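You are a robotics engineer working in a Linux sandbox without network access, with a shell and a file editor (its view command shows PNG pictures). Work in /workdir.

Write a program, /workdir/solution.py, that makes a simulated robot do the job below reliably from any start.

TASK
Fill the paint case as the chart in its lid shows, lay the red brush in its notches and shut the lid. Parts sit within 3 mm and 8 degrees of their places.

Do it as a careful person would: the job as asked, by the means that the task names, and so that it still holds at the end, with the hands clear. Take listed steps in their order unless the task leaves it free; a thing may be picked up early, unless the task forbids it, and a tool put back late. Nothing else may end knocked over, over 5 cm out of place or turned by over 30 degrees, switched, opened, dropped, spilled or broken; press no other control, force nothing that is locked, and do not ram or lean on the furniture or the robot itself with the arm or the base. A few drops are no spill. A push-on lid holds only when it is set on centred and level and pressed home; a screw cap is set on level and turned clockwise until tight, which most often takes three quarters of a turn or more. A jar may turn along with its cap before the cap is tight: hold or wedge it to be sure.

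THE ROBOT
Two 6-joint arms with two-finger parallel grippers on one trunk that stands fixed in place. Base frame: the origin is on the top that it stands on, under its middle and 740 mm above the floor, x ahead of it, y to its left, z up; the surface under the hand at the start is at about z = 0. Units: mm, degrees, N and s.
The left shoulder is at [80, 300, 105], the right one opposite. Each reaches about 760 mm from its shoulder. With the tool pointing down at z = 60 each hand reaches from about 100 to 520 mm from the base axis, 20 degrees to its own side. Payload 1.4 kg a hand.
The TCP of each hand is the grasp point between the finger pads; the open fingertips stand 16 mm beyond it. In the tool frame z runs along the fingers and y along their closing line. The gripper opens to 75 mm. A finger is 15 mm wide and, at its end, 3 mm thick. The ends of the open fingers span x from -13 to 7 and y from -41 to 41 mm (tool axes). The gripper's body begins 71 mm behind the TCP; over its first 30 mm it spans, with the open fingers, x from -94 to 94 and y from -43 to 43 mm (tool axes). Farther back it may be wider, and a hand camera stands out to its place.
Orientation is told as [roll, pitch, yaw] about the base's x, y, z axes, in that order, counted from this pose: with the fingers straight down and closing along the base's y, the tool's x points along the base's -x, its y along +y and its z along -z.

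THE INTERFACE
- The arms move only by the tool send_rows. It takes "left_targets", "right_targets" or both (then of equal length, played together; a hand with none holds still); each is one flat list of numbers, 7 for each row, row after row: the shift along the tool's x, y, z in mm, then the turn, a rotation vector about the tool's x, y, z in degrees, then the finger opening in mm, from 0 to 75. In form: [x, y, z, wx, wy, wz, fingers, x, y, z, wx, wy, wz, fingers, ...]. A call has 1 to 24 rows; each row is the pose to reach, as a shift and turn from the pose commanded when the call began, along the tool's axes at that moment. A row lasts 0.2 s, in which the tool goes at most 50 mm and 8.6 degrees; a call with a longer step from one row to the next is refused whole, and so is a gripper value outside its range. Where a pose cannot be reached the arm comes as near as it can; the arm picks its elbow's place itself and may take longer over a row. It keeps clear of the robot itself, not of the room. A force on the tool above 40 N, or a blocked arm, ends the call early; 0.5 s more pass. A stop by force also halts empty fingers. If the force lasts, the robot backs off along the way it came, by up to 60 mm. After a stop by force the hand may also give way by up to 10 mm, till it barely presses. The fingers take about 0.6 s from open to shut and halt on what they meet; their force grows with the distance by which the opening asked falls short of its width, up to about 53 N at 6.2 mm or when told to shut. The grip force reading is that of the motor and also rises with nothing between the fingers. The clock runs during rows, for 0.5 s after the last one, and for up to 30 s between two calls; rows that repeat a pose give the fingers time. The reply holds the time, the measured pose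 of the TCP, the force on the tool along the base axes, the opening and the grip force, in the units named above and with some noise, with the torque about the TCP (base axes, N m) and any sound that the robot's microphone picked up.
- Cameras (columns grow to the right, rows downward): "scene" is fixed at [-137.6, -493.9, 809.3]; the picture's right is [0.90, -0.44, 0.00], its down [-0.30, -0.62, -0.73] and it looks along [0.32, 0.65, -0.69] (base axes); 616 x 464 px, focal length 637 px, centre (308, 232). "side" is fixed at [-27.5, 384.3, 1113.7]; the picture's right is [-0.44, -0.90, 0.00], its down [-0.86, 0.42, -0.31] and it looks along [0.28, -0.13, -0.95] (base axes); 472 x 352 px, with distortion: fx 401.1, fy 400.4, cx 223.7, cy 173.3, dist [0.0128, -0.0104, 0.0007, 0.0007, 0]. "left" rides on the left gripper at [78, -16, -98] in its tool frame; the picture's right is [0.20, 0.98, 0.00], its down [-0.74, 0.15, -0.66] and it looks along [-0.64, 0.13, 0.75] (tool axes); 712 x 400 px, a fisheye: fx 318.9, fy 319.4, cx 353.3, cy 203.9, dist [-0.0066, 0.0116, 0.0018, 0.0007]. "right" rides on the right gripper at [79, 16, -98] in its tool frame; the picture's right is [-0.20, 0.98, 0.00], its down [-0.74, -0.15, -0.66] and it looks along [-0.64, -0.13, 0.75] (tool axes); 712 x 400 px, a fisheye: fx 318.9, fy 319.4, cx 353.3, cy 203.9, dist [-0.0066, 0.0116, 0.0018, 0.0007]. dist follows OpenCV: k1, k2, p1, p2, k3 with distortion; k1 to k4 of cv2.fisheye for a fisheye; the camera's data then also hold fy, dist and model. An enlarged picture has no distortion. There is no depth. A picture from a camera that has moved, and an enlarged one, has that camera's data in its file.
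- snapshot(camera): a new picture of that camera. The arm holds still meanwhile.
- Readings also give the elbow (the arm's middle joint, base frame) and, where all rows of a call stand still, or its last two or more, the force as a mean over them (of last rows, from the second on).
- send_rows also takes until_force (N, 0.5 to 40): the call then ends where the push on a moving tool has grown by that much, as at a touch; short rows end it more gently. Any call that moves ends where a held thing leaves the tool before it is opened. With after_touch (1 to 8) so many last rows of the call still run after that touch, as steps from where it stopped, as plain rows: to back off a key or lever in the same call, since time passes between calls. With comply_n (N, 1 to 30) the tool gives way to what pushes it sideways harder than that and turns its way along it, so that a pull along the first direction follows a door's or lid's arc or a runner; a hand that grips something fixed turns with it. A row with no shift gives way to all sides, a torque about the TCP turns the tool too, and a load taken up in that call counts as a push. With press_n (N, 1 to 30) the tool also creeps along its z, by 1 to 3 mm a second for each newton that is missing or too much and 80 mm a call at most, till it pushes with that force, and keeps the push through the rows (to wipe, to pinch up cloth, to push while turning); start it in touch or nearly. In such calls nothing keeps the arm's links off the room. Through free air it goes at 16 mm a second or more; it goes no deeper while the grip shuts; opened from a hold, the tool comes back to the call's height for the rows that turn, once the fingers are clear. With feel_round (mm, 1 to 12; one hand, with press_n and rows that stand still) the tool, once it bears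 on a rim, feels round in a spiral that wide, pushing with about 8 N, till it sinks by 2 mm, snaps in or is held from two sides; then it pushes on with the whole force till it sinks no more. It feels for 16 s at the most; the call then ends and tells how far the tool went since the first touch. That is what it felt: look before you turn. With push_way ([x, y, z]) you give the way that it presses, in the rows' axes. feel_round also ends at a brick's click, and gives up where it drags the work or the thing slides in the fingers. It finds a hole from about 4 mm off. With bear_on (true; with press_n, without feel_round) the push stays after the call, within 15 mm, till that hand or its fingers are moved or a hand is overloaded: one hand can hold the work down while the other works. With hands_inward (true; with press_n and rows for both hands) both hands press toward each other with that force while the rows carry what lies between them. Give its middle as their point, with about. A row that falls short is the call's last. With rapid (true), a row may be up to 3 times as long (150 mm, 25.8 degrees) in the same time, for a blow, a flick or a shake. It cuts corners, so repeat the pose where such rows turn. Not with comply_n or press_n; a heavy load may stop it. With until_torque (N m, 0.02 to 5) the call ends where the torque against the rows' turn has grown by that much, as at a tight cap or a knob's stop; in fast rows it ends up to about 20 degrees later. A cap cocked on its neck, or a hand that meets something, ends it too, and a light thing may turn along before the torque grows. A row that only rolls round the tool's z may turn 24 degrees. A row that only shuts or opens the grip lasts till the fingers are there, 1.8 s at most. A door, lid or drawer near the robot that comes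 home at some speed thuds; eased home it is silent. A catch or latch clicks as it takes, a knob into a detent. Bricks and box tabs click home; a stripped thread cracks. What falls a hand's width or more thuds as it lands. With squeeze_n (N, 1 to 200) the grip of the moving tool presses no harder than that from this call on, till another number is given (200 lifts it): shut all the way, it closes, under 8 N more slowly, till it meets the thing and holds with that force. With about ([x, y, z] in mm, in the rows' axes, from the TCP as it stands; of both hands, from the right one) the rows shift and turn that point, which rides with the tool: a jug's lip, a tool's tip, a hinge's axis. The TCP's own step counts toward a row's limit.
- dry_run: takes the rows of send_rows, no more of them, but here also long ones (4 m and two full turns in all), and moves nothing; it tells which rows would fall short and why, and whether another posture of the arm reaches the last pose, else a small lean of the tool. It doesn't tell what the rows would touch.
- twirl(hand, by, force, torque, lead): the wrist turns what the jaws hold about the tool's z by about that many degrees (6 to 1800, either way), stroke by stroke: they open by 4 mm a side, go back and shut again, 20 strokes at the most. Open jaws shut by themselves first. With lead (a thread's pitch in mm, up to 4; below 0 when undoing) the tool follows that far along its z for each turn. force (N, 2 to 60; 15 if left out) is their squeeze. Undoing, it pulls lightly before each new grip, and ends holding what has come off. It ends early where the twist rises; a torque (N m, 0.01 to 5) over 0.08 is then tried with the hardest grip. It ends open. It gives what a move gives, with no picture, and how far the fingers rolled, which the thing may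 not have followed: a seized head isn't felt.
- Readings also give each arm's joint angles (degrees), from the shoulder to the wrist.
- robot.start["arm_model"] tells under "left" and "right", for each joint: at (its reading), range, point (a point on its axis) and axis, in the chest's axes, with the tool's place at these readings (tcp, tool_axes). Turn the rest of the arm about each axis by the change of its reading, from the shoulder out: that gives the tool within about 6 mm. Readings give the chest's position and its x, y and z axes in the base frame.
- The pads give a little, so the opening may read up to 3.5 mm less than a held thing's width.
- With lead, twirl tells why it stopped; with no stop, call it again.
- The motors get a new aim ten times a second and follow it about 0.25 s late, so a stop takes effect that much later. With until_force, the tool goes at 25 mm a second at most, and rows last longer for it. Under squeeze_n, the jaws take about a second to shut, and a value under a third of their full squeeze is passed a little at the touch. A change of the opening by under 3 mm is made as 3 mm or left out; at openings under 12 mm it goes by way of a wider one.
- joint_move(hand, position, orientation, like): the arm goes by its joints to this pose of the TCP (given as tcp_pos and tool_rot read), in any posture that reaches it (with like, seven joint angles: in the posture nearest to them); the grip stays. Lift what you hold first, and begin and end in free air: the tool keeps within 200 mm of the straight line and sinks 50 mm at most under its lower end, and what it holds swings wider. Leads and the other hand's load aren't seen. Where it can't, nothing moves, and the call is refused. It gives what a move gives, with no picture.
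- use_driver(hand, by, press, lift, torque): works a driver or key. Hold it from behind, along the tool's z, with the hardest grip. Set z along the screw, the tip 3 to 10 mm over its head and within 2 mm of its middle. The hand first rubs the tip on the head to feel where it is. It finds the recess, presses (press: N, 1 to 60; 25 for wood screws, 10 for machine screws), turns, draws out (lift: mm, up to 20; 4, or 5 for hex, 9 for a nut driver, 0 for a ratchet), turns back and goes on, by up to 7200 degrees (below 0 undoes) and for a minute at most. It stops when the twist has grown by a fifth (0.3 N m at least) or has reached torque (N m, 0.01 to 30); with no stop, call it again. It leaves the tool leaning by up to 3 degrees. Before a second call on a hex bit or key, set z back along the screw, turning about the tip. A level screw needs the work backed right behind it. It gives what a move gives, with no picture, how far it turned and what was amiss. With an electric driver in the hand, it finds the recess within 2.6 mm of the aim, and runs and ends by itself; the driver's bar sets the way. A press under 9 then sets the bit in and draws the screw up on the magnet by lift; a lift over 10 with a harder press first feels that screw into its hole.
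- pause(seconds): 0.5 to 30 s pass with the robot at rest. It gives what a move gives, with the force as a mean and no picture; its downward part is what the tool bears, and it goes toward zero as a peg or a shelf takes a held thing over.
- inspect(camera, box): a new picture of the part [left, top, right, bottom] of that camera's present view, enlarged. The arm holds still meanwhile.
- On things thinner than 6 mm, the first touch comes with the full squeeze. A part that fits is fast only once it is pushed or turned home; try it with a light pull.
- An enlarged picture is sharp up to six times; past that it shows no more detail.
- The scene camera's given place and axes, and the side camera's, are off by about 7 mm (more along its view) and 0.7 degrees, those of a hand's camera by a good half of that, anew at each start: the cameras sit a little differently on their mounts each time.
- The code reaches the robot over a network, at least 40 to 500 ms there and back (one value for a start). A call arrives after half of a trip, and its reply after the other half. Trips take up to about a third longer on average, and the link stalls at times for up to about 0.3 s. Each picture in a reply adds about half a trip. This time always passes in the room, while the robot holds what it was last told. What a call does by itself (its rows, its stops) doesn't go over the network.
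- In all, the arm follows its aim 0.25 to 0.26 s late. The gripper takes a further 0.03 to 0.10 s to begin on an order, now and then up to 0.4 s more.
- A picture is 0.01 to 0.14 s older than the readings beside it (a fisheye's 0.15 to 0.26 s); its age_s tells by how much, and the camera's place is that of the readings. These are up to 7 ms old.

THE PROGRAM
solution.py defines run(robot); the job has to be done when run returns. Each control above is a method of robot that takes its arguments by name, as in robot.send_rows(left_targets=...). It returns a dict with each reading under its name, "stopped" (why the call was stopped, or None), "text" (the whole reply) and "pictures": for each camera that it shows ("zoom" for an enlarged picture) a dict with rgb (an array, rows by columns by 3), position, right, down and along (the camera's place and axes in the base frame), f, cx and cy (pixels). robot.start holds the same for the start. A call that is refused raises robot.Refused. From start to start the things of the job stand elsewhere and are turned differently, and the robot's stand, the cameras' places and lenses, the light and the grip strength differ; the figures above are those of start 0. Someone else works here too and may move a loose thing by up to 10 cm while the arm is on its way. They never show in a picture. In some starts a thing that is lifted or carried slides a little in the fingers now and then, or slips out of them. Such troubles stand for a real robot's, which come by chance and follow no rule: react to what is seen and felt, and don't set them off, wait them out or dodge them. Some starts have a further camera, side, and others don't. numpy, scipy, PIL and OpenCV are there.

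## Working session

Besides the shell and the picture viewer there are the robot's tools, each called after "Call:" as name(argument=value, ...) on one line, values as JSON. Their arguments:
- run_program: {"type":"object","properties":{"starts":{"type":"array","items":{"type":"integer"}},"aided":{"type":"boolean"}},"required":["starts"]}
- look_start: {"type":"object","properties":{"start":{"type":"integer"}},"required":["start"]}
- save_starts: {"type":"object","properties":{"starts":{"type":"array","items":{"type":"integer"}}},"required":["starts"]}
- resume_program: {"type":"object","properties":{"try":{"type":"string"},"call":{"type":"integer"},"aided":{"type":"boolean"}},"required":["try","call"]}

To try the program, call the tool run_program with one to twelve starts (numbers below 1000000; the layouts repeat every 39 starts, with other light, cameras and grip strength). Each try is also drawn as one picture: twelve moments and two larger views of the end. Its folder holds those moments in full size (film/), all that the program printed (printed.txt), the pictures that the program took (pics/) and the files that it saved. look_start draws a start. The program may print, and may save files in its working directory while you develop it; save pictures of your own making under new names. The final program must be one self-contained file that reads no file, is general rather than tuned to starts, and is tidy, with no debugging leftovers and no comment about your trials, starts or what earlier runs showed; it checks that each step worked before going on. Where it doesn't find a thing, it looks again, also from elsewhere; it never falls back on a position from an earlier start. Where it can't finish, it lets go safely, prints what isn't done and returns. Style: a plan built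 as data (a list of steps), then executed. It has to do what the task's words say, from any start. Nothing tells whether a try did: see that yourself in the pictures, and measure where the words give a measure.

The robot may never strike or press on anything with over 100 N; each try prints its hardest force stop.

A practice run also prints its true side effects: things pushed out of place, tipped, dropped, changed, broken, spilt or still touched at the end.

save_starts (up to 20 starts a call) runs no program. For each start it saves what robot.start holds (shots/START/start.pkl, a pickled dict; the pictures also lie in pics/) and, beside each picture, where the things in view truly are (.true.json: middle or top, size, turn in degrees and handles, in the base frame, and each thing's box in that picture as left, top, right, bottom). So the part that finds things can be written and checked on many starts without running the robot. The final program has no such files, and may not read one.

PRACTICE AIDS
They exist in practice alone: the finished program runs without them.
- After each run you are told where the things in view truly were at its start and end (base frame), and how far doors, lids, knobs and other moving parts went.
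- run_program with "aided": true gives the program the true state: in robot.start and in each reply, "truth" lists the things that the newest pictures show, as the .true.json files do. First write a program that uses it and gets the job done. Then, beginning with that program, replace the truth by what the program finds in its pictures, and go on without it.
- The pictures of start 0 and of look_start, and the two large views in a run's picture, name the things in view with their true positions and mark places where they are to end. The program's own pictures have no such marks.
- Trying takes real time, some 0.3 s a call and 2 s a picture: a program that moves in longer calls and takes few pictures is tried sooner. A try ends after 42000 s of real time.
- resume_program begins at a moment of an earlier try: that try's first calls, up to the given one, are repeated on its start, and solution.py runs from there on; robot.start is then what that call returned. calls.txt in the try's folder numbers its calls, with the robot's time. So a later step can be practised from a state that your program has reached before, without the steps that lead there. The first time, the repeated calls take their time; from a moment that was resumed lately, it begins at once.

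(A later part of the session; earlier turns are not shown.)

Call:
run_program(starts=[179,180,183,184,185,186,187,188,189,190,192,194], aided=true)

```text
start 179: the program ran to its end; ended at 1009 s after 549 calls; force stops 0; side effects: none; picture: runs/040_start179/film.png
truly, at the start (base frame, mm): paint case middle [283.0, -49.0, 9.0], turned 179.0 degrees; paint pan middle [560.0, -129.0, 8.0], turned 14.0 degrees; paint pan middle [300.0, -223.0, 8.0], turned 104.0 degrees; paint pan middle [336.0, 123.0, 8.0], turned -91.0 degrees; paint pan middle [271.0, -428.0, 8.0], turned -96.0 degrees; paint pan middle [454.0, 25.0, 8.0], turned 121.0 degrees; paint pan middle [345.0, 292.0, 8.0], turned -161.0 degrees; paint pan middle [328.0, 186.0, 8.0], turned -26.0 degrees; paint pan middle [150.0, -243.0, 8.0], turned 97.0 degrees; paint pan middle [275.0, -319.0, 8.0], turned 10.0 degrees; paint pan middle [552.0, -68.0, 8.0], turned -124.0 degrees; paint pan middle [180.0, 326.0, 8.0], turned -140.0 degrees; paint pan middle [222.0, 153.0, 8.0], turned 104.0 degrees; watercolour brush middle [401.0, -249.0, 18.0], turned -93.0 degrees; brush rest middle [401.0, -249.0, 10.0], turned -93.0 degrees; paint case lid middle [280.0, -173.0, 84.0], turned to 112.0 degrees (shut 0.0, open 112.0)
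truly, at the end (base frame, mm): paint case middle [282.0, -53.0, 9.0], turned 180.0 degrees; paint pan middle [370.0, -93.0, 14.0], turned -180.0 degrees; paint pan middle [334.0, -93.0, 14.0], turned 0.0 degrees; paint pan middle [299.0, -92.0, 14.0], turned 0.0 degrees; paint pan middle [264.0, -93.0, 14.0], turned 0.0 degrees; paint pan middle [229.0, -93.0, 14.0], turned -180.0 degrees; paint pan middle [194.0, -92.0, 14.0], turned -180.0 degrees; paint pan middle [370.0, -37.0, 14.0], turned 0.0 degrees; paint pan middle [334.0, -37.0, 14.0], turned -1.0 degrees; paint pan middle [300.0, -37.0, 14.0], turned 0.0 degrees; paint pan middle [265.0, -37.0, 14.0], turned 180.0 degrees; paint pan middle [229.0, -36.0, 14.0], turned 0.0 degrees; paint pan middle [194.0, -36.0, 14.0], turned -180.0 degrees; watercolour brush middle [283.0, 6.0, 15.0], turned 180.0 degrees; brush rest middle [401.0, -249.0, 10.0], turned -93.0 degrees; paint case lid middle [282.0, -50.0, 25.0], turned to -0.0 degrees (shut 0.0, open 112.0)
truly, parts that move: paint case lid turns from 0 (shut) to 112 (open) degrees: 112 at the start, -0 to 112 on the way, -0 at the end
lay the brush in its notches: the brush does not lie right in its notches
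The case is filled, the brush laid in and the lid shut.
calls 550 pics 197 clock 1009.3 real 1752 robot 979

start 180: the program ran to its end; ended at 996 s after 559 calls; force stops 0; side effects: none; picture: runs/040_start180/film.png
truly, at the start (base frame, mm): paint case middle [394.0, 153.0, 9.0], turned 161.0 degrees; paint pan middle [330.0, -125.0, 8.0], turned 86.0 degrees; paint pan middle [174.0, 24.0, 8.0], turned 82.0 degrees; paint pan middle [281.0, 594.0, 8.0], turned 93.0 degrees; paint pan middle [161.0, -124.0, 8.0], turned -152.0 degrees; paint pan middle [360.0, 576.0, 8.0], turned -155.0 degrees; paint pan middle [323.0, 307.0, 8.0], turned 3.0 degrees; paint pan middle [106.0, 492.0, 8.0], turned -11.0 degrees; paint pan middle [212.0, 95.0, 8.0], turned -126.0 degrees; paint pan middle [140.0, -47.0, 8.0], turned 124.0 degrees; paint pan middle [279.0, -68.0, 8.0], turned 104.0 degrees; paint pan middle [133.0, 388.0, 8.0], turned 27.0 degrees; paint pan middle [262.0, 382.0, 8.0], turned -139.0 degrees; watercolour brush middle [510.0, -63.0, 18.0], turned -58.0 degrees; paint case lid middle [353.0, 36.0, 84.0], turned to 112.0 degrees (shut 0.0, open 112.0); brush rest middle [510.0, -63.0, 10.0], turned -58.0 degrees
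truly, at the end (base frame, mm): paint case middle [394.0, 154.0, 9.0], turned 161.0 degrees; paint pan middle [463.0, 87.0, 14.0], turned -19.0 degrees; paint pan middle [430.0, 99.0, 14.0], turned 161.0 degrees; paint pan middle [398.0, 110.0, 14.0], turned -19.0 degrees; paint pan middle [364.0, 122.0, 14.0], turned 161.0 degrees; paint pan middle [331.0, 133.0, 14.0], turned 161.0 degrees; paint pan middle [298.0, 145.0, 14.0], turned -19.0 degrees; paint pan middle [482.0, 140.0, 14.0], turned -19.0 degrees; paint pan middle [449.0, 152.0, 14.0], turned 161.0 degrees; paint pan middle [416.0, 163.0, 14.0], turned 160.0 degrees; paint pan middle [383.0, 175.0, 14.0], turned -18.0 degrees; paint pan middle [350.0, 186.0, 14.0], turned 161.0 degrees; paint pan middle [317.0, 198.0, 14.0], turned 161.0 degrees; watercolour brush middle [414.0, 208.0, 15.0], turned 161.0 degrees; paint case lid middle [395.0, 156.0, 25.0], turned to -0.0 degrees (shut 0.0, open 112.0); brush rest middle [510.0, -63.0, 10.0], turned -58.0 degrees
truly, parts that move: paint case lid turns from 0 (shut) to 112 (open) degrees: 112 at the start, -0 to 112 on the way, -0 at the end
The case is filled, the brush laid in and the lid shut.
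calls 560 pics 203 clock 996.2 real 1722 robot 980

start 183: the program ran to its end; ended at 1030 s after 519 calls; force stops 0; side effects: none; picture: runs/040_start183/film.png
truly, at the start (base frame, mm): paint case middle [357.0, -121.0, 9.0], turned -88.0 degrees; paint pan middle [269.0, -521.0, 8.0], turned 41.0 degrees; paint pan middle [517.0, -294.0, 8.0], turned 63.0 degrees; paint pan middle [88.0, -20.0, 8.0], turned 16.0 degrees; paint pan middle [302.0, -391.0, 8.0], turned 121.0 degrees; paint pan middle [368.0, 98.0, 8.0], turned -87.0 degrees; paint pan middle [145.0, -36.0, 8.0], turned 15.0 degrees; paint pan middle [240.0, -434.0, 8.0], turned -124.0 degrees; paint pan middle [225.0, -280.0, 8.0], turned -115.0 degrees; paint pan middle [222.0, -39.0, 8.0], turned 81.0 degrees; paint pan middle [229.0, 115.0, 8.0], turned -100.0 degrees; paint pan middle [82.0, 102.0, 8.0], turned 10.0 degrees; watercolour brush middle [385.0, -351.0, 18.0], turned -118.0 degrees; brush rest middle [385.0, -351.0, 10.0], turned -118.0 degrees; paint case lid middle [480.0, -116.0, 84.0], turned to 112.0 degrees (shut 0.0, open 112.0); leaflet middle [603.0, 158.0, 133.0], turned -88.0 degrees
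truly, at the end (base frame, mm): paint case middle [357.0, -121.0, 9.0], turned -88.0 degrees; paint pan middle [393.0, -33.0, 14.0], turned -88.0 degrees; paint pan middle [394.0, -68.0, 14.0], turned -88.0 degrees; paint pan middle [396.0, -103.0, 14.0], turned -88.0 degrees; paint pan middle [397.0, -138.0, 14.0], turned -88.0 degrees; paint pan middle [399.0, -172.0, 14.0], turned -88.0 degrees; paint pan middle [400.0, -207.0, 14.0], turned -88.0 degrees; paint pan middle [338.0, -34.0, 14.0], turned 92.0 degrees; paint pan middle [338.0, -70.0, 14.0], turned -87.0 degrees; paint pan middle [340.0, -104.0, 14.0], turned -88.0 degrees; paint pan middle [341.0, -140.0, 14.0], turned 92.0 degrees; paint pan middle [343.0, -175.0, 14.0], turned -88.0 degrees; paint pan middle [344.0, -209.0, 14.0], turned -87.0 degrees; watercolour brush middle [298.0, -125.0, 15.0], turned -88.0 degrees; brush rest middle [385.0, -351.0, 10.0], turned -118.0 degrees; paint case lid middle [354.0, -121.0, 25.0], turned to -0.0 degrees (shut 0.0, open 112.0)
truly, parts that move: paint case lid turns from 0 (shut) to 112 (open) degrees: 112 at the start, -0 to 112 on the way, -0 at the end
The case is filled, the brush laid in and the lid shut.
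calls 520 pics 201 clock 1029.5 real 1785 robot 1011

start 184: the program ran to its end; ended at 916 s after 492 calls; force stops 0; side effects: none; picture: runs/040_start184/film.png
truly, at the start (base frame, mm): paint case middle [353.0, -49.0, 9.0], turned 167.0 degrees; paint pan middle [215.0, -390.0, 8.0], turned 76.0 degrees; paint pan middle [587.0, -293.0, 8.0], turned -153.0 degrees; paint pan middle [320.0, 240.0, 8.0], turned 51.0 degrees; paint pan middle [176.0, -250.0, 8.0], turned -84.0 degrees; paint pan middle [344.0, 387.0, 8.0], turned -122.0 degrees; paint pan middle [332.0, 300.0, 8.0], turned -144.0 degrees; paint pan middle [358.0, 148.0, 8.0], turned -32.0 degrees; paint pan middle [242.0, -316.0, 8.0], turned 128.0 degrees; paint pan middle [509.0, -287.0, 8.0], turned 83.0 degrees; paint pan middle [227.0, 101.0, 8.0], turned -180.0 degrees; paint pan middle [444.0, 184.0, 8.0], turned -143.0 degrees; paint pan middle [113.0, 127.0, 8.0], turned -165.0 degrees; watercolour brush middle [545.0, -177.0, 18.0], turned -90.0 degrees; paint case lid middle [325.0, -169.0, 84.0], turned to 112.0 degrees (shut 0.0, open 112.0); leaflet middle [590.0, 294.0, 133.0], turned -93.0 degrees
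truly, at the end (base frame, mm): paint case middle [353.0, -49.0, 9.0], turned 167.0 degrees; paint pan middle [429.0, -108.0, 14.0], turned 167.0 degrees; paint pan middle [394.0, -100.0, 14.0], turned 167.0 degrees; paint pan middle [361.0, -92.0, 14.0], turned -13.0 degrees; paint pan middle [326.0, -84.0, 14.0], turned -13.0 degrees; paint pan middle [292.0, -76.0, 14.0], turned 166.0 degrees; paint pan middle [258.0, -68.0, 14.0], turned 167.0 degrees; paint pan middle [441.0, -54.0, 14.0], turned -13.0 degrees; paint pan middle [407.0, -45.0, 14.0], turned 167.0 degrees; paint pan middle [373.0, -38.0, 14.0], turned -13.0 degrees; paint pan middle [340.0, -29.0, 14.0], turned 167.0 degrees; paint pan middle [305.0, -21.0, 14.0], turned 167.0 degrees; paint pan middle [271.0, -13.0, 14.0], turned 167.0 degrees; watercolour brush middle [367.0, 8.0, 15.0], turned 167.0 degrees; leaflet middle [590.0, 294.0, 133.0], turned -93.0 degrees; paint case lid middle [353.0, -46.0, 25.0], turned to -0.0 degrees (shut 0.0, open 112.0)
truly, parts that move: paint case lid turns from 0 (shut) to 112 (open) degrees: 112 at the start, -0 to 112 on the way, -0 at the end
fill well 2 of the back row: the pan was not where it had been
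fill well 4 of the back row: the case was not where it had been
fill well 5 of the back row: the pan was not where it had been
fill well 2 of the front row: stopped in row 10 (right hand): the held thing left the tool; the commanded pose is now the measured one
The case is filled, the brush laid in and the lid shut.
calls 493 pics 193 clock 916.1 real 1703 robot 892

start 185: the program ran to its end; ended at 1054 s after 537 calls; force stops 0; side effects: none; picture: runs/040_start185/film.png
truly, at the start (base frame, mm): paint case middle [345.0, -142.0, 9.0], turned -88.0 degrees; paint pan middle [201.0, -291.0, 8.0], turned -130.0 degrees; paint pan middle [323.0, -391.0, 8.0], turned 172.0 degrees; paint pan middle [132.0, 100.0, 8.0], turned -172.0 degrees; paint pan middle [141.0, -402.0, 8.0], turned -16.0 degrees; paint pan middle [347.0, 38.0, 8.0], turned -45.0 degrees; paint pan middle [190.0, -132.0, 8.0], turned 170.0 degrees; paint pan middle [421.0, 210.0, 8.0], turned -60.0 degrees; paint pan middle [73.0, -470.0, 8.0], turned -118.0 degrees; paint pan middle [234.0, -373.0, 8.0], turned -1.0 degrees; paint pan middle [504.0, -261.0, 8.0], turned 162.0 degrees; paint pan middle [426.0, 113.0, 8.0], turned 46.0 degrees; paint pan middle [263.0, 156.0, 8.0], turned 95.0 degrees; watercolour brush middle [396.0, -404.0, 18.0], turned -77.0 degrees; brush rest middle [396.0, -404.0, 10.0], turned -77.0 degrees; paint case lid middle [468.0, -137.0, 84.0], turned to 112.0 degrees (shut 0.0, open 112.0)
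truly, at the end (base frame, mm): paint case middle [344.0, -142.0, 9.0], turned -87.0 degrees; paint pan middle [380.0, -53.0, 14.0], turned -88.0 degrees; paint pan middle [382.0, -88.0, 14.0], turned -87.0 degrees; paint pan middle [384.0, -123.0, 14.0], turned -87.0 degrees; paint pan middle [385.0, -158.0, 14.0], turned -87.0 degrees; paint pan middle [387.0, -193.0, 14.0], turned -88.0 degrees; paint pan middle [388.0, -228.0, 14.0], turned -88.0 degrees; paint pan middle [324.0, -56.0, 14.0], turned -87.0 degrees; paint pan middle [326.0, -91.0, 14.0], turned -87.0 degrees; paint pan middle [328.0, -126.0, 14.0], turned 93.0 degrees; paint pan middle [329.0, -161.0, 14.0], turned -88.0 degrees; paint pan middle [331.0, -196.0, 14.0], turned 92.0 degrees; paint pan middle [332.0, -231.0, 14.0], turned 92.0 degrees; watercolour brush middle [286.0, -145.0, 15.0], turned -87.0 degrees; brush rest middle [396.0, -404.0, 10.0], turned -77.0 degrees; paint case lid middle [342.0, -143.0, 25.0], turned to -0.0 degrees (shut 0.0, open 112.0)
truly, parts that move: paint case lid turns from 0 (shut) to 112 (open) degrees: 112 at the start, -0 to 112 on the way, -0 at the end
fill well 3 of the back row: the pan was not where it had been
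fill well 6 of the back row: the pan does not sit in its well
The case is filled, the brush laid in and the lid shut.
calls 538 pics 199 clock 1054.4 real 1747 robot 996

start 186: the program ran to its end; ended at 847 s after 427 calls; force stops 0; side effects: none; picture: runs/040_start186/film.png
truly, at the start (base frame, mm): paint case middle [343.0, 199.0, 9.0], turned -89.0 degrees; paint pan middle [110.0, -47.0, 8.0], turned -78.0 degrees; paint pan middle [252.0, -88.0, 8.0], turned -76.0 degrees; paint pan middle [228.0, 403.0, 8.0], turned 179.0 degrees; paint pan middle [434.0, -78.0, 8.0], turned -165.0 degrees; paint pan middle [381.0, 361.0, 8.0], turned -127.0 degrees; paint pan middle [404.0, 525.0, 8.0], turned -76.0 degrees; paint pan middle [293.0, 491.0, 8.0], turned 109.0 degrees; paint pan middle [200.0, 218.0, 8.0], turned -100.0 degrees; paint pan middle [271.0, -240.0, 8.0], turned -132.0 degrees; paint pan middle [217.0, 172.0, 8.0], turned -80.0 degrees; paint pan middle [213.0, 301.0, 8.0], turned 53.0 degrees; paint pan middle [145.0, 547.0, 8.0], turned 101.0 degrees; watercolour brush middle [327.0, -52.0, 18.0], turned -117.0 degrees; paint case lid middle [466.0, 201.0, 84.0], turned to 112.0 degrees (shut 0.0, open 112.0); brush rest middle [327.0, -52.0, 10.0], turned -117.0 degrees
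truly, at the end (base frame, mm): paint case middle [343.0, 199.0, 9.0], turned -89.0 degrees; paint pan middle [381.0, 287.0, 14.0], turned 91.0 degrees; paint pan middle [382.0, 252.0, 14.0], turned -89.0 degrees; paint pan middle [382.0, 217.0, 14.0], turned 91.0 degrees; paint pan middle [383.0, 182.0, 14.0], turned -89.0 degrees; paint pan middle [383.0, 147.0, 14.0], turned 91.0 degrees; paint pan middle [384.0, 112.0, 14.0], turned 92.0 degrees; paint pan middle [325.0, 286.0, 14.0], turned -89.0 degrees; paint pan middle [326.0, 251.0, 14.0], turned -89.0 degrees; paint pan middle [326.0, 216.0, 14.0], turned 92.0 degrees; paint pan middle [327.0, 181.0, 14.0], turned -89.0 degrees; paint pan middle [327.0, 146.0, 14.0], turned 91.0 degrees; paint pan middle [328.0, 111.0, 14.0], turned -89.0 degrees; watercolour brush middle [284.0, 198.0, 15.0], turned -88.0 degrees; paint case lid middle [340.0, 199.0, 25.0], turned to -0.0 degrees (shut 0.0, open 112.0); brush rest middle [327.0, -52.0, 10.0], turned -117.0 degrees
truly, parts that move: paint case lid turns from 0 (shut) to 112 (open) degrees: 112 at the start, -0 to 112 on the way, -0 at the end
The case is filled, the brush laid in and the lid shut.
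calls 428 pics 161 clock 846.8 real 1448 robot 821

start 187: the program ran to its end; ended at 930 s after 511 calls; force stops 0; side effects: none; picture: runs/040_start187/film.png
truly, at the start (base frame, mm): paint case middle [342.0, -141.0, 9.0], turned -93.0 degrees; paint pan middle [229.0, -531.0, 8.0], turned 134.0 degrees; paint pan middle [466.0, -186.0, 8.0], turned 90.0 degrees; paint pan middle [365.0, 37.0, 8.0], turned -89.0 degrees; paint pan middle [180.0, -187.0, 8.0], turned -165.0 degrees; paint pan middle [291.0, 67.0, 8.0], turned 135.0 degrees; paint pan middle [216.0, 81.0, 8.0], turned -120.0 degrees; paint pan middle [441.0, 220.0, 8.0], turned 2.0 degrees; paint pan middle [195.0, -313.0, 8.0], turned 125.0 degrees; paint pan middle [512.0, -314.0, 8.0], turned 164.0 degrees; paint pan middle [167.0, -73.0, 8.0], turned 136.0 degrees; paint pan middle [390.0, 129.0, 8.0], turned 127.0 degrees; paint pan middle [248.0, 218.0, 8.0], turned 76.0 degrees; watercolour brush middle [341.0, -361.0, 18.0], turned -100.0 degrees; brush rest middle [341.0, -361.0, 10.0], turned -100.0 degrees; paint case lid middle [465.0, -148.0, 84.0], turned to 112.0 degrees (shut 0.0, open 112.0)
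truly, at the end (base frame, mm): paint case middle [342.0, -142.0, 9.0], turned -93.0 degrees; paint pan middle [387.0, -57.0, 14.0], turned -94.0 degrees; paint pan middle [385.0, -92.0, 14.0], turned -93.0 degrees; paint pan middle [383.0, -126.0, 14.0], turned -93.0 degrees; paint pan middle [382.0, -161.0, 14.0], turned 87.0 degrees; paint pan middle [379.0, -197.0, 14.0], turned 87.0 degrees; paint pan middle [377.0, -231.0, 14.0], turned -94.0 degrees; paint pan middle [331.0, -53.0, 14.0], turned -93.0 degrees; paint pan middle [329.0, -89.0, 14.0], turned 87.0 degrees; paint pan middle [327.0, -124.0, 14.0], turned -93.0 degrees; paint pan middle [325.0, -159.0, 14.0], turned 87.0 degrees; paint pan middle [323.0, -193.0, 14.0], turned 87.0 degrees; paint pan middle [321.0, -228.0, 14.0], turned 87.0 degrees; watercolour brush middle [284.0, -138.0, 15.0], turned -93.0 degrees; brush rest middle [341.0, -361.0, 10.0], turned -100.0 degrees; paint case lid middle [340.0, -142.0, 25.0], turned to -0.0 degrees (shut 0.0, open 112.0)
truly, parts that move: paint case lid turns from 0 (shut) to 112 (open) degrees: 112 at the start, -0 to 112 on the way, -0 at the end
fill well 2 of the front row: the pan was not where it had been
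The case is filled, the brush laid in and the lid shut.
calls 512 pics 195 clock 930.4 real 1583 robot 916

start 188: the program ran to its end; ended at 1287 s after 657 calls; force stops 0; side effects: none; picture: runs/040_start188/film.png
truly, at the start (base frame, mm): paint case middle [338.0, 206.0, 9.0], turned -179.0 degrees; paint pan middle [202.0, 45.0, 8.0], turned 35.0 degrees; paint pan middle [335.0, -102.0, 8.0], turned 112.0 degrees; paint pan middle [218.0, 489.0, 8.0], turned 108.0 degrees; paint pan middle [221.0, -25.0, 8.0], turned -77.0 degrees; paint pan middle [212.0, 558.0, 8.0], turned -13.0 degrees; paint pan middle [421.0, 462.0, 8.0], turned -51.0 degrees; paint pan middle [281.0, 417.0, 8.0], turned 60.0 degrees; paint pan middle [593.0, 62.0, 8.0], turned -108.0 degrees; paint pan middle [187.0, -226.0, 8.0], turned -83.0 degrees; paint pan middle [283.0, -3.0, 8.0], turned 55.0 degrees; paint pan middle [194.0, 430.0, 8.0], turned -32.0 degrees; paint pan middle [337.0, 534.0, 8.0], turned 29.0 degrees; watercolour brush middle [432.0, -97.0, 18.0], turned -69.0 degrees; brush rest middle [432.0, -97.0, 10.0], turned -69.0 degrees; paint case lid middle [341.0, 83.0, 84.0], turned to 112.0 degrees (shut 0.0, open 112.0)
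truly, at the end (base frame, mm): paint case middle [338.0, 208.0, 9.0], turned -178.0 degrees; paint pan middle [427.0, 171.0, 14.0], turned -178.0 degrees; paint pan middle [392.0, 170.0, 14.0], turned -178.0 degrees; paint pan middle [357.0, 169.0, 14.0], turned 1.0 degrees; paint pan middle [322.0, 168.0, 14.0], turned 2.0 degrees; paint pan middle [287.0, 167.0, 14.0], turned 2.0 degrees; paint pan middle [252.0, 166.0, 14.0], turned -178.0 degrees; paint pan middle [425.0, 227.0, 14.0], turned 1.0 degrees; paint pan middle [390.0, 226.0, 14.0], turned -178.0 degrees; paint pan middle [355.0, 225.0, 14.0], turned 1.0 degrees; paint pan middle [320.0, 224.0, 14.0], turned 2.0 degrees; paint pan middle [286.0, 223.0, 14.0], turned 2.0 degrees; paint pan middle [250.0, 222.0, 14.0], turned 2.0 degrees; watercolour brush middle [338.0, 267.0, 15.0], turned -178.0 degrees; paint case lid middle [338.0, 211.0, 25.0], turned to -0.0 degrees (shut 0.0, open 112.0); brush rest middle [432.0, -97.0, 10.0], turned -69.0 degrees
truly, parts that move: paint case lid turns from 0 (shut) to 112 (open) degrees: 112 at the start, -0 to 112 on the way, -0 at the end
fetch out pans from behind the lid: the pan was not where it had been
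fill well 1 of the back row: the pan was not where it had been
fill well 2 of the front row: the pan was not where it had been
fill well 2 of the front row: the pan was not where it had been
fill well 3 of the front row: the pan was not where it had been
The case is filled, the brush laid in and the lid shut.
calls 658 pics 247 clock 1286.9 real 2080 robot 1175

start 189: the program ran to its end; ended at 1013 s after 559 calls; force stops 0; side effects: none; picture: runs/040_start189/film.png
truly, at the start (base frame, mm): paint case middle [301.0, 201.0, 9.0], turned -144.0 degrees; paint pan middle [455.0, -29.0, 8.0], turned -45.0 degrees; paint pan middle [210.0, 24.0, 8.0], turned 119.0 degrees; paint pan middle [526.0, 335.0, 8.0], turned 97.0 degrees; paint pan middle [-15.0, 143.0, 8.0], turned 147.0 degrees; paint pan middle [565.0, 291.0, 8.0], turned -103.0 degrees; paint pan middle [540.0, 479.0, 8.0], turned 100.0 degrees; paint pan middle [495.0, 247.0, 8.0], turned 138.0 degrees; paint pan middle [100.0, -61.0, 8.0], turned 125.0 degrees; paint pan middle [180.0, -114.0, 8.0], turned 121.0 degrees; paint pan middle [149.0, -11.0, 8.0], turned 55.0 degrees; paint pan middle [628.0, 413.0, 8.0], turned -153.0 degrees; paint pan middle [327.0, 467.0, 8.0], turned 2.0 degrees; watercolour brush middle [320.0, -43.0, 18.0], turned -125.0 degrees; paint case lid middle [373.0, 101.0, 84.0], turned to 112.0 degrees (shut 0.0, open 112.0); brush rest middle [320.0, -43.0, 10.0], turned -125.0 degrees
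truly, at the end (base frame, mm): paint case middle [301.0, 201.0, 9.0], turned -144.0 degrees; paint pan middle [395.0, 220.0, 14.0], turned -144.0 degrees; paint pan middle [367.0, 199.0, 14.0], turned -144.0 degrees; paint pan middle [338.0, 179.0, 14.0], turned 36.0 degrees; paint pan middle [310.0, 159.0, 14.0], turned -144.0 degrees; paint pan middle [282.0, 138.0, 14.0], turned -144.0 degrees; paint pan middle [253.0, 118.0, 14.0], turned 36.0 degrees; paint pan middle [363.0, 265.0, 14.0], turned -144.0 degrees; paint pan middle [334.0, 245.0, 14.0], turned -144.0 degrees; paint pan middle [306.0, 224.0, 14.0], turned -144.0 degrees; paint pan middle [277.0, 204.0, 14.0], turned 36.0 degrees; paint pan middle [248.0, 184.0, 14.0], turned -144.0 degrees; paint pan middle [220.0, 163.0, 14.0], turned -144.0 degrees; watercolour brush middle [267.0, 250.0, 15.0], turned -144.0 degrees; paint case lid middle [299.0, 203.0, 25.0], turned to -0.0 degrees (shut 0.0, open 112.0); brush rest middle [322.0, -44.0, 10.0], turned -123.0 degrees
truly, parts that move: paint case lid turns from 0 (shut) to 112 (open) degrees: 112 at the start, -0 to 112 on the way, -0 at the end
fill well 4 of the back row: the pan did not go into its well
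The case is filled, the brush laid in and the lid shut.
calls 560 pics 214 clock 1012.6 real 1728 robot 1017

start 190: the program ran to its end; ended at 764 s after 423 calls; force stops 0; side effects: none; picture: runs/040_start190/film.png
truly, at the start (base frame, mm): paint case middle [326.0, -19.0, 9.0], turned -93.0 degrees; paint pan middle [274.0, -335.0, 8.0], turned 106.0 degrees; paint pan middle [306.0, -180.0, 8.0], turned -68.0 degrees; paint pan middle [140.0, -53.0, 8.0], turned -95.0 degrees; paint pan middle [121.0, -163.0, 8.0], turned 175.0 degrees; paint pan middle [336.0, 311.0, 8.0], turned 148.0 degrees; paint pan middle [159.0, -111.0, 8.0], turned 102.0 degrees; paint pan middle [359.0, 140.0, 8.0], turned 107.0 degrees; paint pan middle [180.0, 9.0, 8.0], turned 19.0 degrees; paint pan middle [217.0, -182.0, 8.0], turned -133.0 degrees; paint pan middle [584.0, -122.0, 8.0], turned 120.0 degrees; paint pan middle [103.0, 128.0, 8.0], turned -111.0 degrees; paint pan middle [258.0, 177.0, 8.0], turned 44.0 degrees; watercolour brush middle [437.0, -249.0, 18.0], turned -96.0 degrees; brush rest middle [437.0, -249.0, 10.0], turned -96.0 degrees; leaflet middle [572.0, 239.0, 133.0], turned -93.0 degrees
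truly, at the end (base frame, mm): paint case middle [326.0, -19.0, 9.0], turned -93.0 degrees; paint pan middle [371.0, 67.0, 14.0], turned -94.0 degrees; paint pan middle [370.0, 32.0, 14.0], turned -94.0 degrees; paint pan middle [367.0, -4.0, 14.0], turned -93.0 degrees; paint pan middle [365.0, -39.0, 14.0], turned -94.0 degrees; paint pan middle [363.0, -74.0, 14.0], turned 87.0 degrees; paint pan middle [361.0, -108.0, 14.0], turned 86.0 degrees; paint pan middle [315.0, 70.0, 14.0], turned 86.0 degrees; paint pan middle [313.0, 35.0, 14.0], turned -94.0 degrees; paint pan middle [311.0, 0.0, 14.0], turned -94.0 degrees; paint pan middle [309.0, -35.0, 14.0], turned 87.0 degrees; paint pan middle [307.0, -70.0, 14.0], turned -93.0 degrees; paint pan middle [305.0, -105.0, 14.0], turned -93.0 degrees; watercolour brush middle [268.0, -15.0, 15.0], turned -94.0 degrees; brush rest middle [435.0, -249.0, 10.0], turned -96.0 degrees; leaflet middle [572.0, 239.0, 133.0], turned -93.0 degrees
truly, parts that move: paint case lid turns from 0 (shut) to 112 (open) degrees: 112 at the start, -0 to 112 on the way, -0 at the end
fill well 2 of the back row: the pan was not where it had been
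fill well 3 of the back row: the pan was not where it had been
The case is filled, the brush laid in and the lid shut.
calls 424 pics 157 clock 763.5 real 1382 robot 740

start 192: the program ran to its end; ended at 1209 s after 558 calls; force stops 0; side effects: none; picture: runs/040_start192/film.png
truly, at the start (base frame, mm): paint case middle [438.0, -31.0, 9.0], turned -13.0 degrees; paint pan middle [157.0, 4.0, 8.0], turned 54.0 degrees; paint pan middle [176.0, -134.0, 8.0], turned 140.0 degrees; paint pan middle [343.0, 324.0, 8.0], turned 109.0 degrees; paint pan middle [178.0, -208.0, 8.0], turned 77.0 degrees; paint pan middle [245.0, 353.0, 8.0], turned -16.0 degrees; paint pan middle [386.0, 140.0, 8.0], turned 59.0 degrees; paint pan middle [206.0, 199.0, 8.0], turned -86.0 degrees; paint pan middle [199.0, -52.0, 8.0], turned 100.0 degrees; paint pan middle [441.0, -386.0, 8.0], turned 64.0 degrees; paint pan middle [295.0, -195.0, 8.0], turned 167.0 degrees; paint pan middle [330.0, 213.0, 8.0], turned 161.0 degrees; paint pan middle [451.0, 264.0, 8.0], turned 42.0 degrees; watercolour brush middle [387.0, -266.0, 18.0], turned -82.0 degrees; brush rest middle [387.0, -266.0, 10.0], turned -82.0 degrees; leaflet middle [611.0, 331.0, 133.0], turned -88.0 degrees
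truly, at the end (base frame, mm): paint case middle [438.0, -32.0, 9.0], turned -12.0 degrees; paint pan middle [360.0, 25.0, 14.0], turned 168.0 degrees; paint pan middle [395.0, 18.0, 14.0], turned -12.0 degrees; paint pan middle [429.0, 11.0, 14.0], turned 168.0 degrees; paint pan middle [463.0, 4.0, 14.0], turned 168.0 degrees; paint pan middle [498.0, -4.0, 14.0], turned -12.0 degrees; paint pan middle [532.0, -11.0, 14.0], turned -12.0 degrees; paint pan middle [349.0, -29.0, 14.0], turned -12.0 degrees; paint pan middle [383.0, -37.0, 14.0], turned -12.0 degrees; paint pan middle [417.0, -45.0, 14.0], turned -12.0 degrees; paint pan middle [452.0, -52.0, 14.0], turned 168.0 degrees; paint pan middle [485.0, -59.0, 14.0], turned -12.0 degrees; paint pan middle [520.0, -66.0, 14.0], turned 169.0 degrees; watercolour brush middle [426.0, -90.0, 15.0], turned -12.0 degrees; brush rest middle [387.0, -266.0, 10.0], turned -82.0 degrees; leaflet middle [611.0, 331.0, 133.0], turned -88.0 degrees
truly, parts that move: paint case lid turns from 0 (shut) to 112 (open) degrees: 112 at the start, -0 to 112 on the way, -0 at the end
The case is filled, the brush laid in and the lid shut.
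calls 559 pics 195 clock 1208.5 real 1809 robot 1128

start 194: the program ran to its end; ended at 1015 s after 516 calls; force stops 0; side effects: none; picture: runs/040_start194/film.png
truly, at the start (base frame, mm): paint case middle [294.0, 74.0, 9.0], turned -87.0 degrees; paint pan middle [334.0, -160.0, 8.0], turned 147.0 degrees; paint pan middle [369.0, -347.0, 8.0], turned -93.0 degrees; paint pan middle [436.0, 344.0, 8.0], turned 142.0 degrees; paint pan middle [292.0, -244.0, 8.0], turned 27.0 degrees; paint pan middle [464.0, 228.0, 8.0], turned 99.0 degrees; paint pan middle [297.0, 238.0, 8.0], turned 136.0 degrees; paint pan middle [152.0, -49.0, 8.0], turned -146.0 degrees; paint pan middle [188.0, -225.0, 8.0], turned -13.0 degrees; paint pan middle [513.0, -154.0, 8.0], turned -38.0 degrees; paint pan middle [431.0, 403.0, 8.0], turned 75.0 degrees; paint pan middle [362.0, 350.0, 8.0], turned 110.0 degrees; watercolour brush middle [401.0, -184.0, 18.0], turned -84.0 degrees; brush rest middle [401.0, -184.0, 10.0], turned -84.0 degrees; paint case lid middle [417.0, 81.0, 84.0], turned to 112.0 degrees (shut 0.0, open 112.0); leaflet middle [624.0, 353.0, 133.0], turned -90.0 degrees
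truly, at the end (base frame, mm): paint case middle [294.0, 74.0, 9.0], turned -87.0 degrees; paint pan middle [329.0, 164.0, 14.0], turned 93.0 degrees; paint pan middle [330.0, 129.0, 14.0], turned 93.0 degrees; paint pan middle [332.0, 94.0, 14.0], turned 93.0 degrees; paint pan middle [334.0, 59.0, 14.0], turned 93.0 degrees; paint pan middle [337.0, 24.0, 14.0], turned 94.0 degrees; paint pan middle [338.0, -10.0, 14.0], turned 93.0 degrees; paint pan middle [273.0, 161.0, 14.0], turned 93.0 degrees; paint pan middle [275.0, 126.0, 14.0], turned -86.0 degrees; paint pan middle [276.0, 91.0, 14.0], turned 93.0 degrees; paint pan middle [278.0, 56.0, 14.0], turned 93.0 degrees; paint pan middle [280.0, 21.0, 14.0], turned 93.0 degrees; paint pan middle [283.0, -14.0, 14.0], turned 94.0 degrees; watercolour brush middle [235.0, 72.0, 15.0], turned -86.0 degrees; brush rest middle [401.0, -184.0, 10.0], turned -84.0 degrees; paint case lid middle [291.0, 74.0, 25.0], turned to -0.0 degrees (shut 0.0, open 112.0)
truly, parts that move: paint case lid turns from 0 (shut) to 112 (open) degrees: 112 at the start, -0 to 112 on the way, -0 at the end
The case is filled, the brush laid in and the lid shut.
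calls 517 pics 196 clock 1015.3 real 1678 robot 956
```

```bash
cd /workdir; cp -r src /tmp/src_040; cut -c1-200 /tmp/a.txt /tmp/b.txt; pgrep -f fake.py
```

```text
0 OK 159s 251 via*3; lid(l 90 -4) {'lid': (-1.0, 'brush[319   0]:move/pick/put_aside/fetch'), 'z': (-1.0, 'pan[ 292 -125]:move/lower/set_down/put_aside'), 'low': (-2.8, 'pan[413 -33]:move/let_go/seat_
2 OK 354s 249 lid(l -90 55); via*2; lid(l -90 -4) {'table': (-7.0, ':move/raise_hands/attempt/execute'), 'z': (-1.0, 'pan[ 15 -98]:move/lower/set_down/put_aside'), 'low': (-2.6, 'pan[21 89]:move/let_g
4 OK 269s 268 lid(l -104 55); via*4; lid(r 104 -4) {'lid': (0.3, 'pan[ 626 -145]:settle/pick/put_aside/fetch'), 'z': (-1.0, 'pan[ 626 -145]:move/lower/set_down/put_aside'), 'low': (-2.1, 'pan[291 193]
6 OK 116s 213 via; lid(l -104 -4) {'z': (-1.0, 'pan[ 180 -280]:move/lower/set_down/put_aside'), 'low': (-2.7, 'pan[ 255 -441]:move/let_go/seat_pan/fill_well')}
8 OK 89s 223 via*2; lid(r 90 -4) {'z': (-1.0, 'pan[ 435 -278]:move/lower/set_down/put_aside')}
10 OK 112s 259 lid(r 104 55); via*3; lid(l 90 -4) {'z': (-1.0, 'pan[540 -86]:move/lower/set_down/put_aside'), 'low': (-2.8, 'pan[ 230 -228]:move/let_go/seat_pan/fill_well')}
12 OK 119s 251 lid(r 122 30); via*2; lid(l 104 -4) {'lid': (-0.2, 'pan[174  18]:move/let_go/seat_pan/fill_well'), 'z': (-1.0, 'pan[526  88]:move/lower/set_down/put_aside'), 'low': (-2.1, 'pan[308 323]
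14 OK 219s 261 lid(l -50 55); via*3; lid(r -104 -4) {'z': (-1.0, 'pan[253 163]:move/lower/set_down/put_aside'), 'low': (-2.7, 'pan[162 -82]:move/let_go/seat_pan/fill_well')}
16 OK 74s 226 via*2; lid(l 90 -4) {'lid': (-0.2, 'pan[66 60]:move/let_go/seat_pan/fill_well'), 'z': (-1.0, 'pan[146 248]:move/lower/set_down/put_aside'), 'low': (-0.7, 'pan[66 60]:move/pick/fetch/fill
18 OK 85s 250 lid(l -50 55); via*3; lid(l -90 -4) {'z': (-1.0, 'pan[  70 -146]:move/lower/set_down/put_aside'), 'low': (-2.1, 'pan[355 250]:move/let_go/seat_pan/fill_well')}
20 OK 69s 247 lid(l -104 55); via*2; lid(r -104 -4) {'z': (-1.0, 'pan[ 472 -179]:move/lower/set_down/put_aside'), 'low': (-2.7, 'pan[ 413 -268]:move/let_go/seat_pan/fill_well')}
22 OK 94s 252 via*4; lid(l 104 -4) {'z': (-1.0, 'pan[103 163]:move/lower/set_down/put_aside')}
24 OK 63s 248 via*3; lid(l 104 -4) {'z': (-1.0, 'pan[133 388]:move/lower/set_down/put_aside'), 'low': (-2.8, 'pan[279 -68]:move/let_go/seat_pan/fill_well')}
26 OK 35s 263 lid(l -104 55); via*3; lid(r -90 -4) {'z': (-1.0, 'pan[446 249]:move/lower/set_down/put_aside'), 'low': (-2.6, 'pan[ 218 -440]:move/let_go/seat_pan/fill_well')}
28 OK 50s 217 via; lid(l 104 -4) {'z': (-1.0, 'pan[ 176 -250]:move/lower/set_down/put_aside'), 'low': (-2.6, 'pan[ 242 -316]:move/let_go/seat_pan/fill_well')}
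30 OK 21s 219 via*2; lid(l 104 -4) {'lid': (-0.2, 'pan[139 -58]:move/let_go/seat_pan/fill_well'), 'z': (-1.0, 'pan[252 -88]:move/lower/set_down/put_aside'), 'low': (-2.1, 'pan[228 403]:move/let_go/sea
32 OK 70s 251 !fetch out pans from behind the lid: the lid cannot be held aside*3; via*4; lid(l 90 -4) {'z': (-1.0, 'pan[ 187 -226]:move/lower/set_down/put_aside'), 'low': (-2.7, 'pan[283  -3]:move/le
34 OK 21s 222 via*2; lid(r 90 -4) {'z': (-1.0, 'pan[ 584 -122]:move/lower/set_down/put_aside'), 'low': (-2.1, 'pan[103 128]:move/let_go/seat_pan/fill_well')}
36 OK 42s 283 lid(r -90 55); via*5; lid(r -90 -4) {'z': (-1.0, 'pan[330 213]:move/lower/set_down/put_aside'), 'low': (-2.1, 'pan[ 178 -208]:move/let_go/seat_pan/fill_well')}
38 OK 35s 245 lid(r 50 55); via*2; lid(r 90 -4) {'z': (-1.0, 'pan[464 228]:move/lower/set_down/put_aside'), 'low': (-2.1, 'pan[203 303]:move/let_go/seat_pan/fill_well')}
1 OK 76s 259 lid(l 104 55); via*3; lid(l 90 -4) {'z': (-1.0, 'pan[ 182 -235]:move/lower/set_down/put_aside')}
3 OK 381s 258 lid(r 90 55); via*3; lid(l -104 -4) {'z': (-1.0, 'pan[584 -86]:move/lower/set_down/put_aside'), 'low': (-2.8, 'pan[ 186 -248]:move/let_go/seat_pan/fill_well')}
5 OK 445s 278 lid(r -50 55); via*4; lid(r -50 -4) {'z': (-1.0, 'pan[163 234]:move/lower/set_down/put_aside'), 'low': (-2.1, 'pan[101 469]:move/let_go/seat_pan/fill_well')}
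7 OK 233s 261 via*4; lid(l 104 -4) {'z': (-1.0, 'pan[ 361 -244]:move/lower/set_down/put_aside'), 'low': (-1.4, 'brush[ 132 -434]:move/follow/turn_lid/take_lid')}
9 OK 145s 253 lid(l -90 55); via*3; lid(r 90 -4) {'z': (-1.0, 'pan[ 517 -125]:move/lower/set_down/put_aside'), 'low': (-2.6, 'pan[ 192 -467]:move/let_go/seat_pan/fill_well')}
11 OK 167s 236 lid(r 104 30); via; lid(r 90 -4) {'z': (-1.0, 'pan[427  28]:move/lower/set_down/put_aside'), 'low': (-2.7, 'pan[ 448 -243]:move/let_go/seat_pan/fill_well')}
13 OK 200s 244 !fill well 1 of the back row: no clear way for the left arm; via*3; lid(l 50 -4) {'z': (-1.0, 'pan[121 188]:move/lower/set_down/put_aside'), 'low': (-2.9, 'pan[180 325]:move/let_go/seat
15 OK 76s 223 via; lid(l -104 -4) {'z': (-1.0, 'pan[126 192]:move/lower/set_down/put_aside'), 'low': (-2.7, 'pan[ 513 -363]:move/let_go/seat_pan/fill_well')}
17 OK 76s 273 via*6; lid(l 104 -4) {'z': (-1.0, 'pan[ 485 -286]:move/lower/set_down/put_aside')}
19 OK 31s 241 via*3; lid(l 90 -4) {'z': (-1.0, 'pan[166  10]:move/lower/set_down/put_aside')}
21 OK 45s 270 via*5; lid(r -104 -4) {'z': (-1.0, 'pan[348 319]:move/lower/set_down/put_aside'), 'low': (-2.1, 'pan[186 110]:move/let_go/seat_pan/fill_well')}
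23 OK 64s 274 lid(l 90 55); via*3; lid(l 90 -4) {'z': (-1.0, 'pan[ 300 -223]:move/lower/set_down/put_aside'), 'low': (-2.6, 'pan[ 275 -319]:move/let_go/seat_pan/fill_well')}
25 OK 43s 261 lid(l 50 55); via*4; lid(l 104 -4) {'z': (-1.0, 'pan[ 232 -264]:move/lower/set_down/put_aside'), 'low': (-2.8, 'pan[132 142]:move/let_go/seat_pan/fill_well')}
27 OK 43s 238 lid(l -104 55); via; lid(r 90 -4) {'z': (-1.0, 'pan[ 489 -153]:move/lower/set_down/put_aside'), 'low': (-2.6, 'pan[ 225 -280]:move/let_go/seat_pan/fill_well')}
29 OK 45s 249 lid(l -90 55); via*3; lid(r -90 -4) {'z': (-1.0, 'pan[ 201 -291]:move/lower/set_down/put_aside'), 'low': (-2.6, 'pan[  73 -470]:move/let_go/seat_pan/fill_well')}
31 OK 24s 231 lid(l -104 30); via; lid(r -90 -4) {'z': (-1.0, 'pan[ 466 -186]:move/lower/set_down/put_aside'), 'low': (-2.1, 'pan[390 129]:move/let_go/seat_pan/fill_well')}
33 OK 25s 228 via*2; lid(l -104 -4) {'lid': (0.5, 'pan[210  24]:settle/pick/fetch/fill_well'), 'table': (-11.0, ':move/raise_hands/attempt/execute'), 'z': (-1.0, 'pan[455 -29]:move/lower/set_down/put_
35 OK 39s 274 lid(l -90 55); via*4; lid(l -90 -4) {'z': (-1.0, 'pan[-118  -24]:move/lower/set_down/put_aside'), 'low': (-2.7, 'pan[410 182]:move/let_go/seat_pan/fill_well')}
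37 OK 29s 305 via*8; lid(r 122 15) {'z': (-1.0, 'pan[150 420]:move/lower/set_down/put_aside'), 'low': (-2.8, 'pan[151 -84]:move/let_go/seat_pan/fill_well')}
```

```bash
cd /workdir; for s in 179 184 185 187 188 189 190; do echo == $s; grep -E '!!|STOP' runs/040_start$s/dbg.txt | cut -c1-150; done; grep -l CRASH runs/040*/dbg.txt; grep -h SOUND runs/040*/dbg.txt | sed -E 's/\[[^]]*\] *//' | sort | uniq -c
```

```text
== 179
[521 p190 t945]    !! Setback the brush does not lie right in its notches
== 184
[61 p32 t119]   !! Moved the pan was not where it had been
[160 p66 t320]   !! Moved the case was not where it had been
[187 p77 t366]   !! Moved the pan was not where it had been
[279 p112 t532]    STOP send_rows stopped in row 10 (right hand): the held thing left the tool; the commanded pose is now the measured one
[279 p112 t532]    !! Setback stopped in row 10 (right hand): the held thing left the tool; the commanded pose is now the measured one
[287 p117 t545]   !! Setback the pan does not sit in its well
== 185
[178 p70 t386]   !! Moved the pan was not where it had been
[309 p115 t638]    !! Setback the pan does not sit in its well
== 187
[278 p107 t520]   !! Moved the pan was not where it had been
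== 188
[45 p23 t100]    !! Moved the pan was not where it had been
[86 p34 t209]    !! Moved the pan was not where it had been
[339 p129 t693]     !! Moved the pan was not where it had been
[374 p145 t759]     !! Moved the pan was not where it had been
[382 p147 t778]   !! Awkward the lid cannot be held aside
[433 p164 t873]    !! Moved the pan was not where it had been
== 189
[204 p83 t375]   !! Awkward the pan did not go into its well
== 190
[46 p21 t92]   !! Moved the pan was not where it had been
[77 p33 t141]   !! Moved the pan was not where it had been
     12 SOUND heard: thud
```

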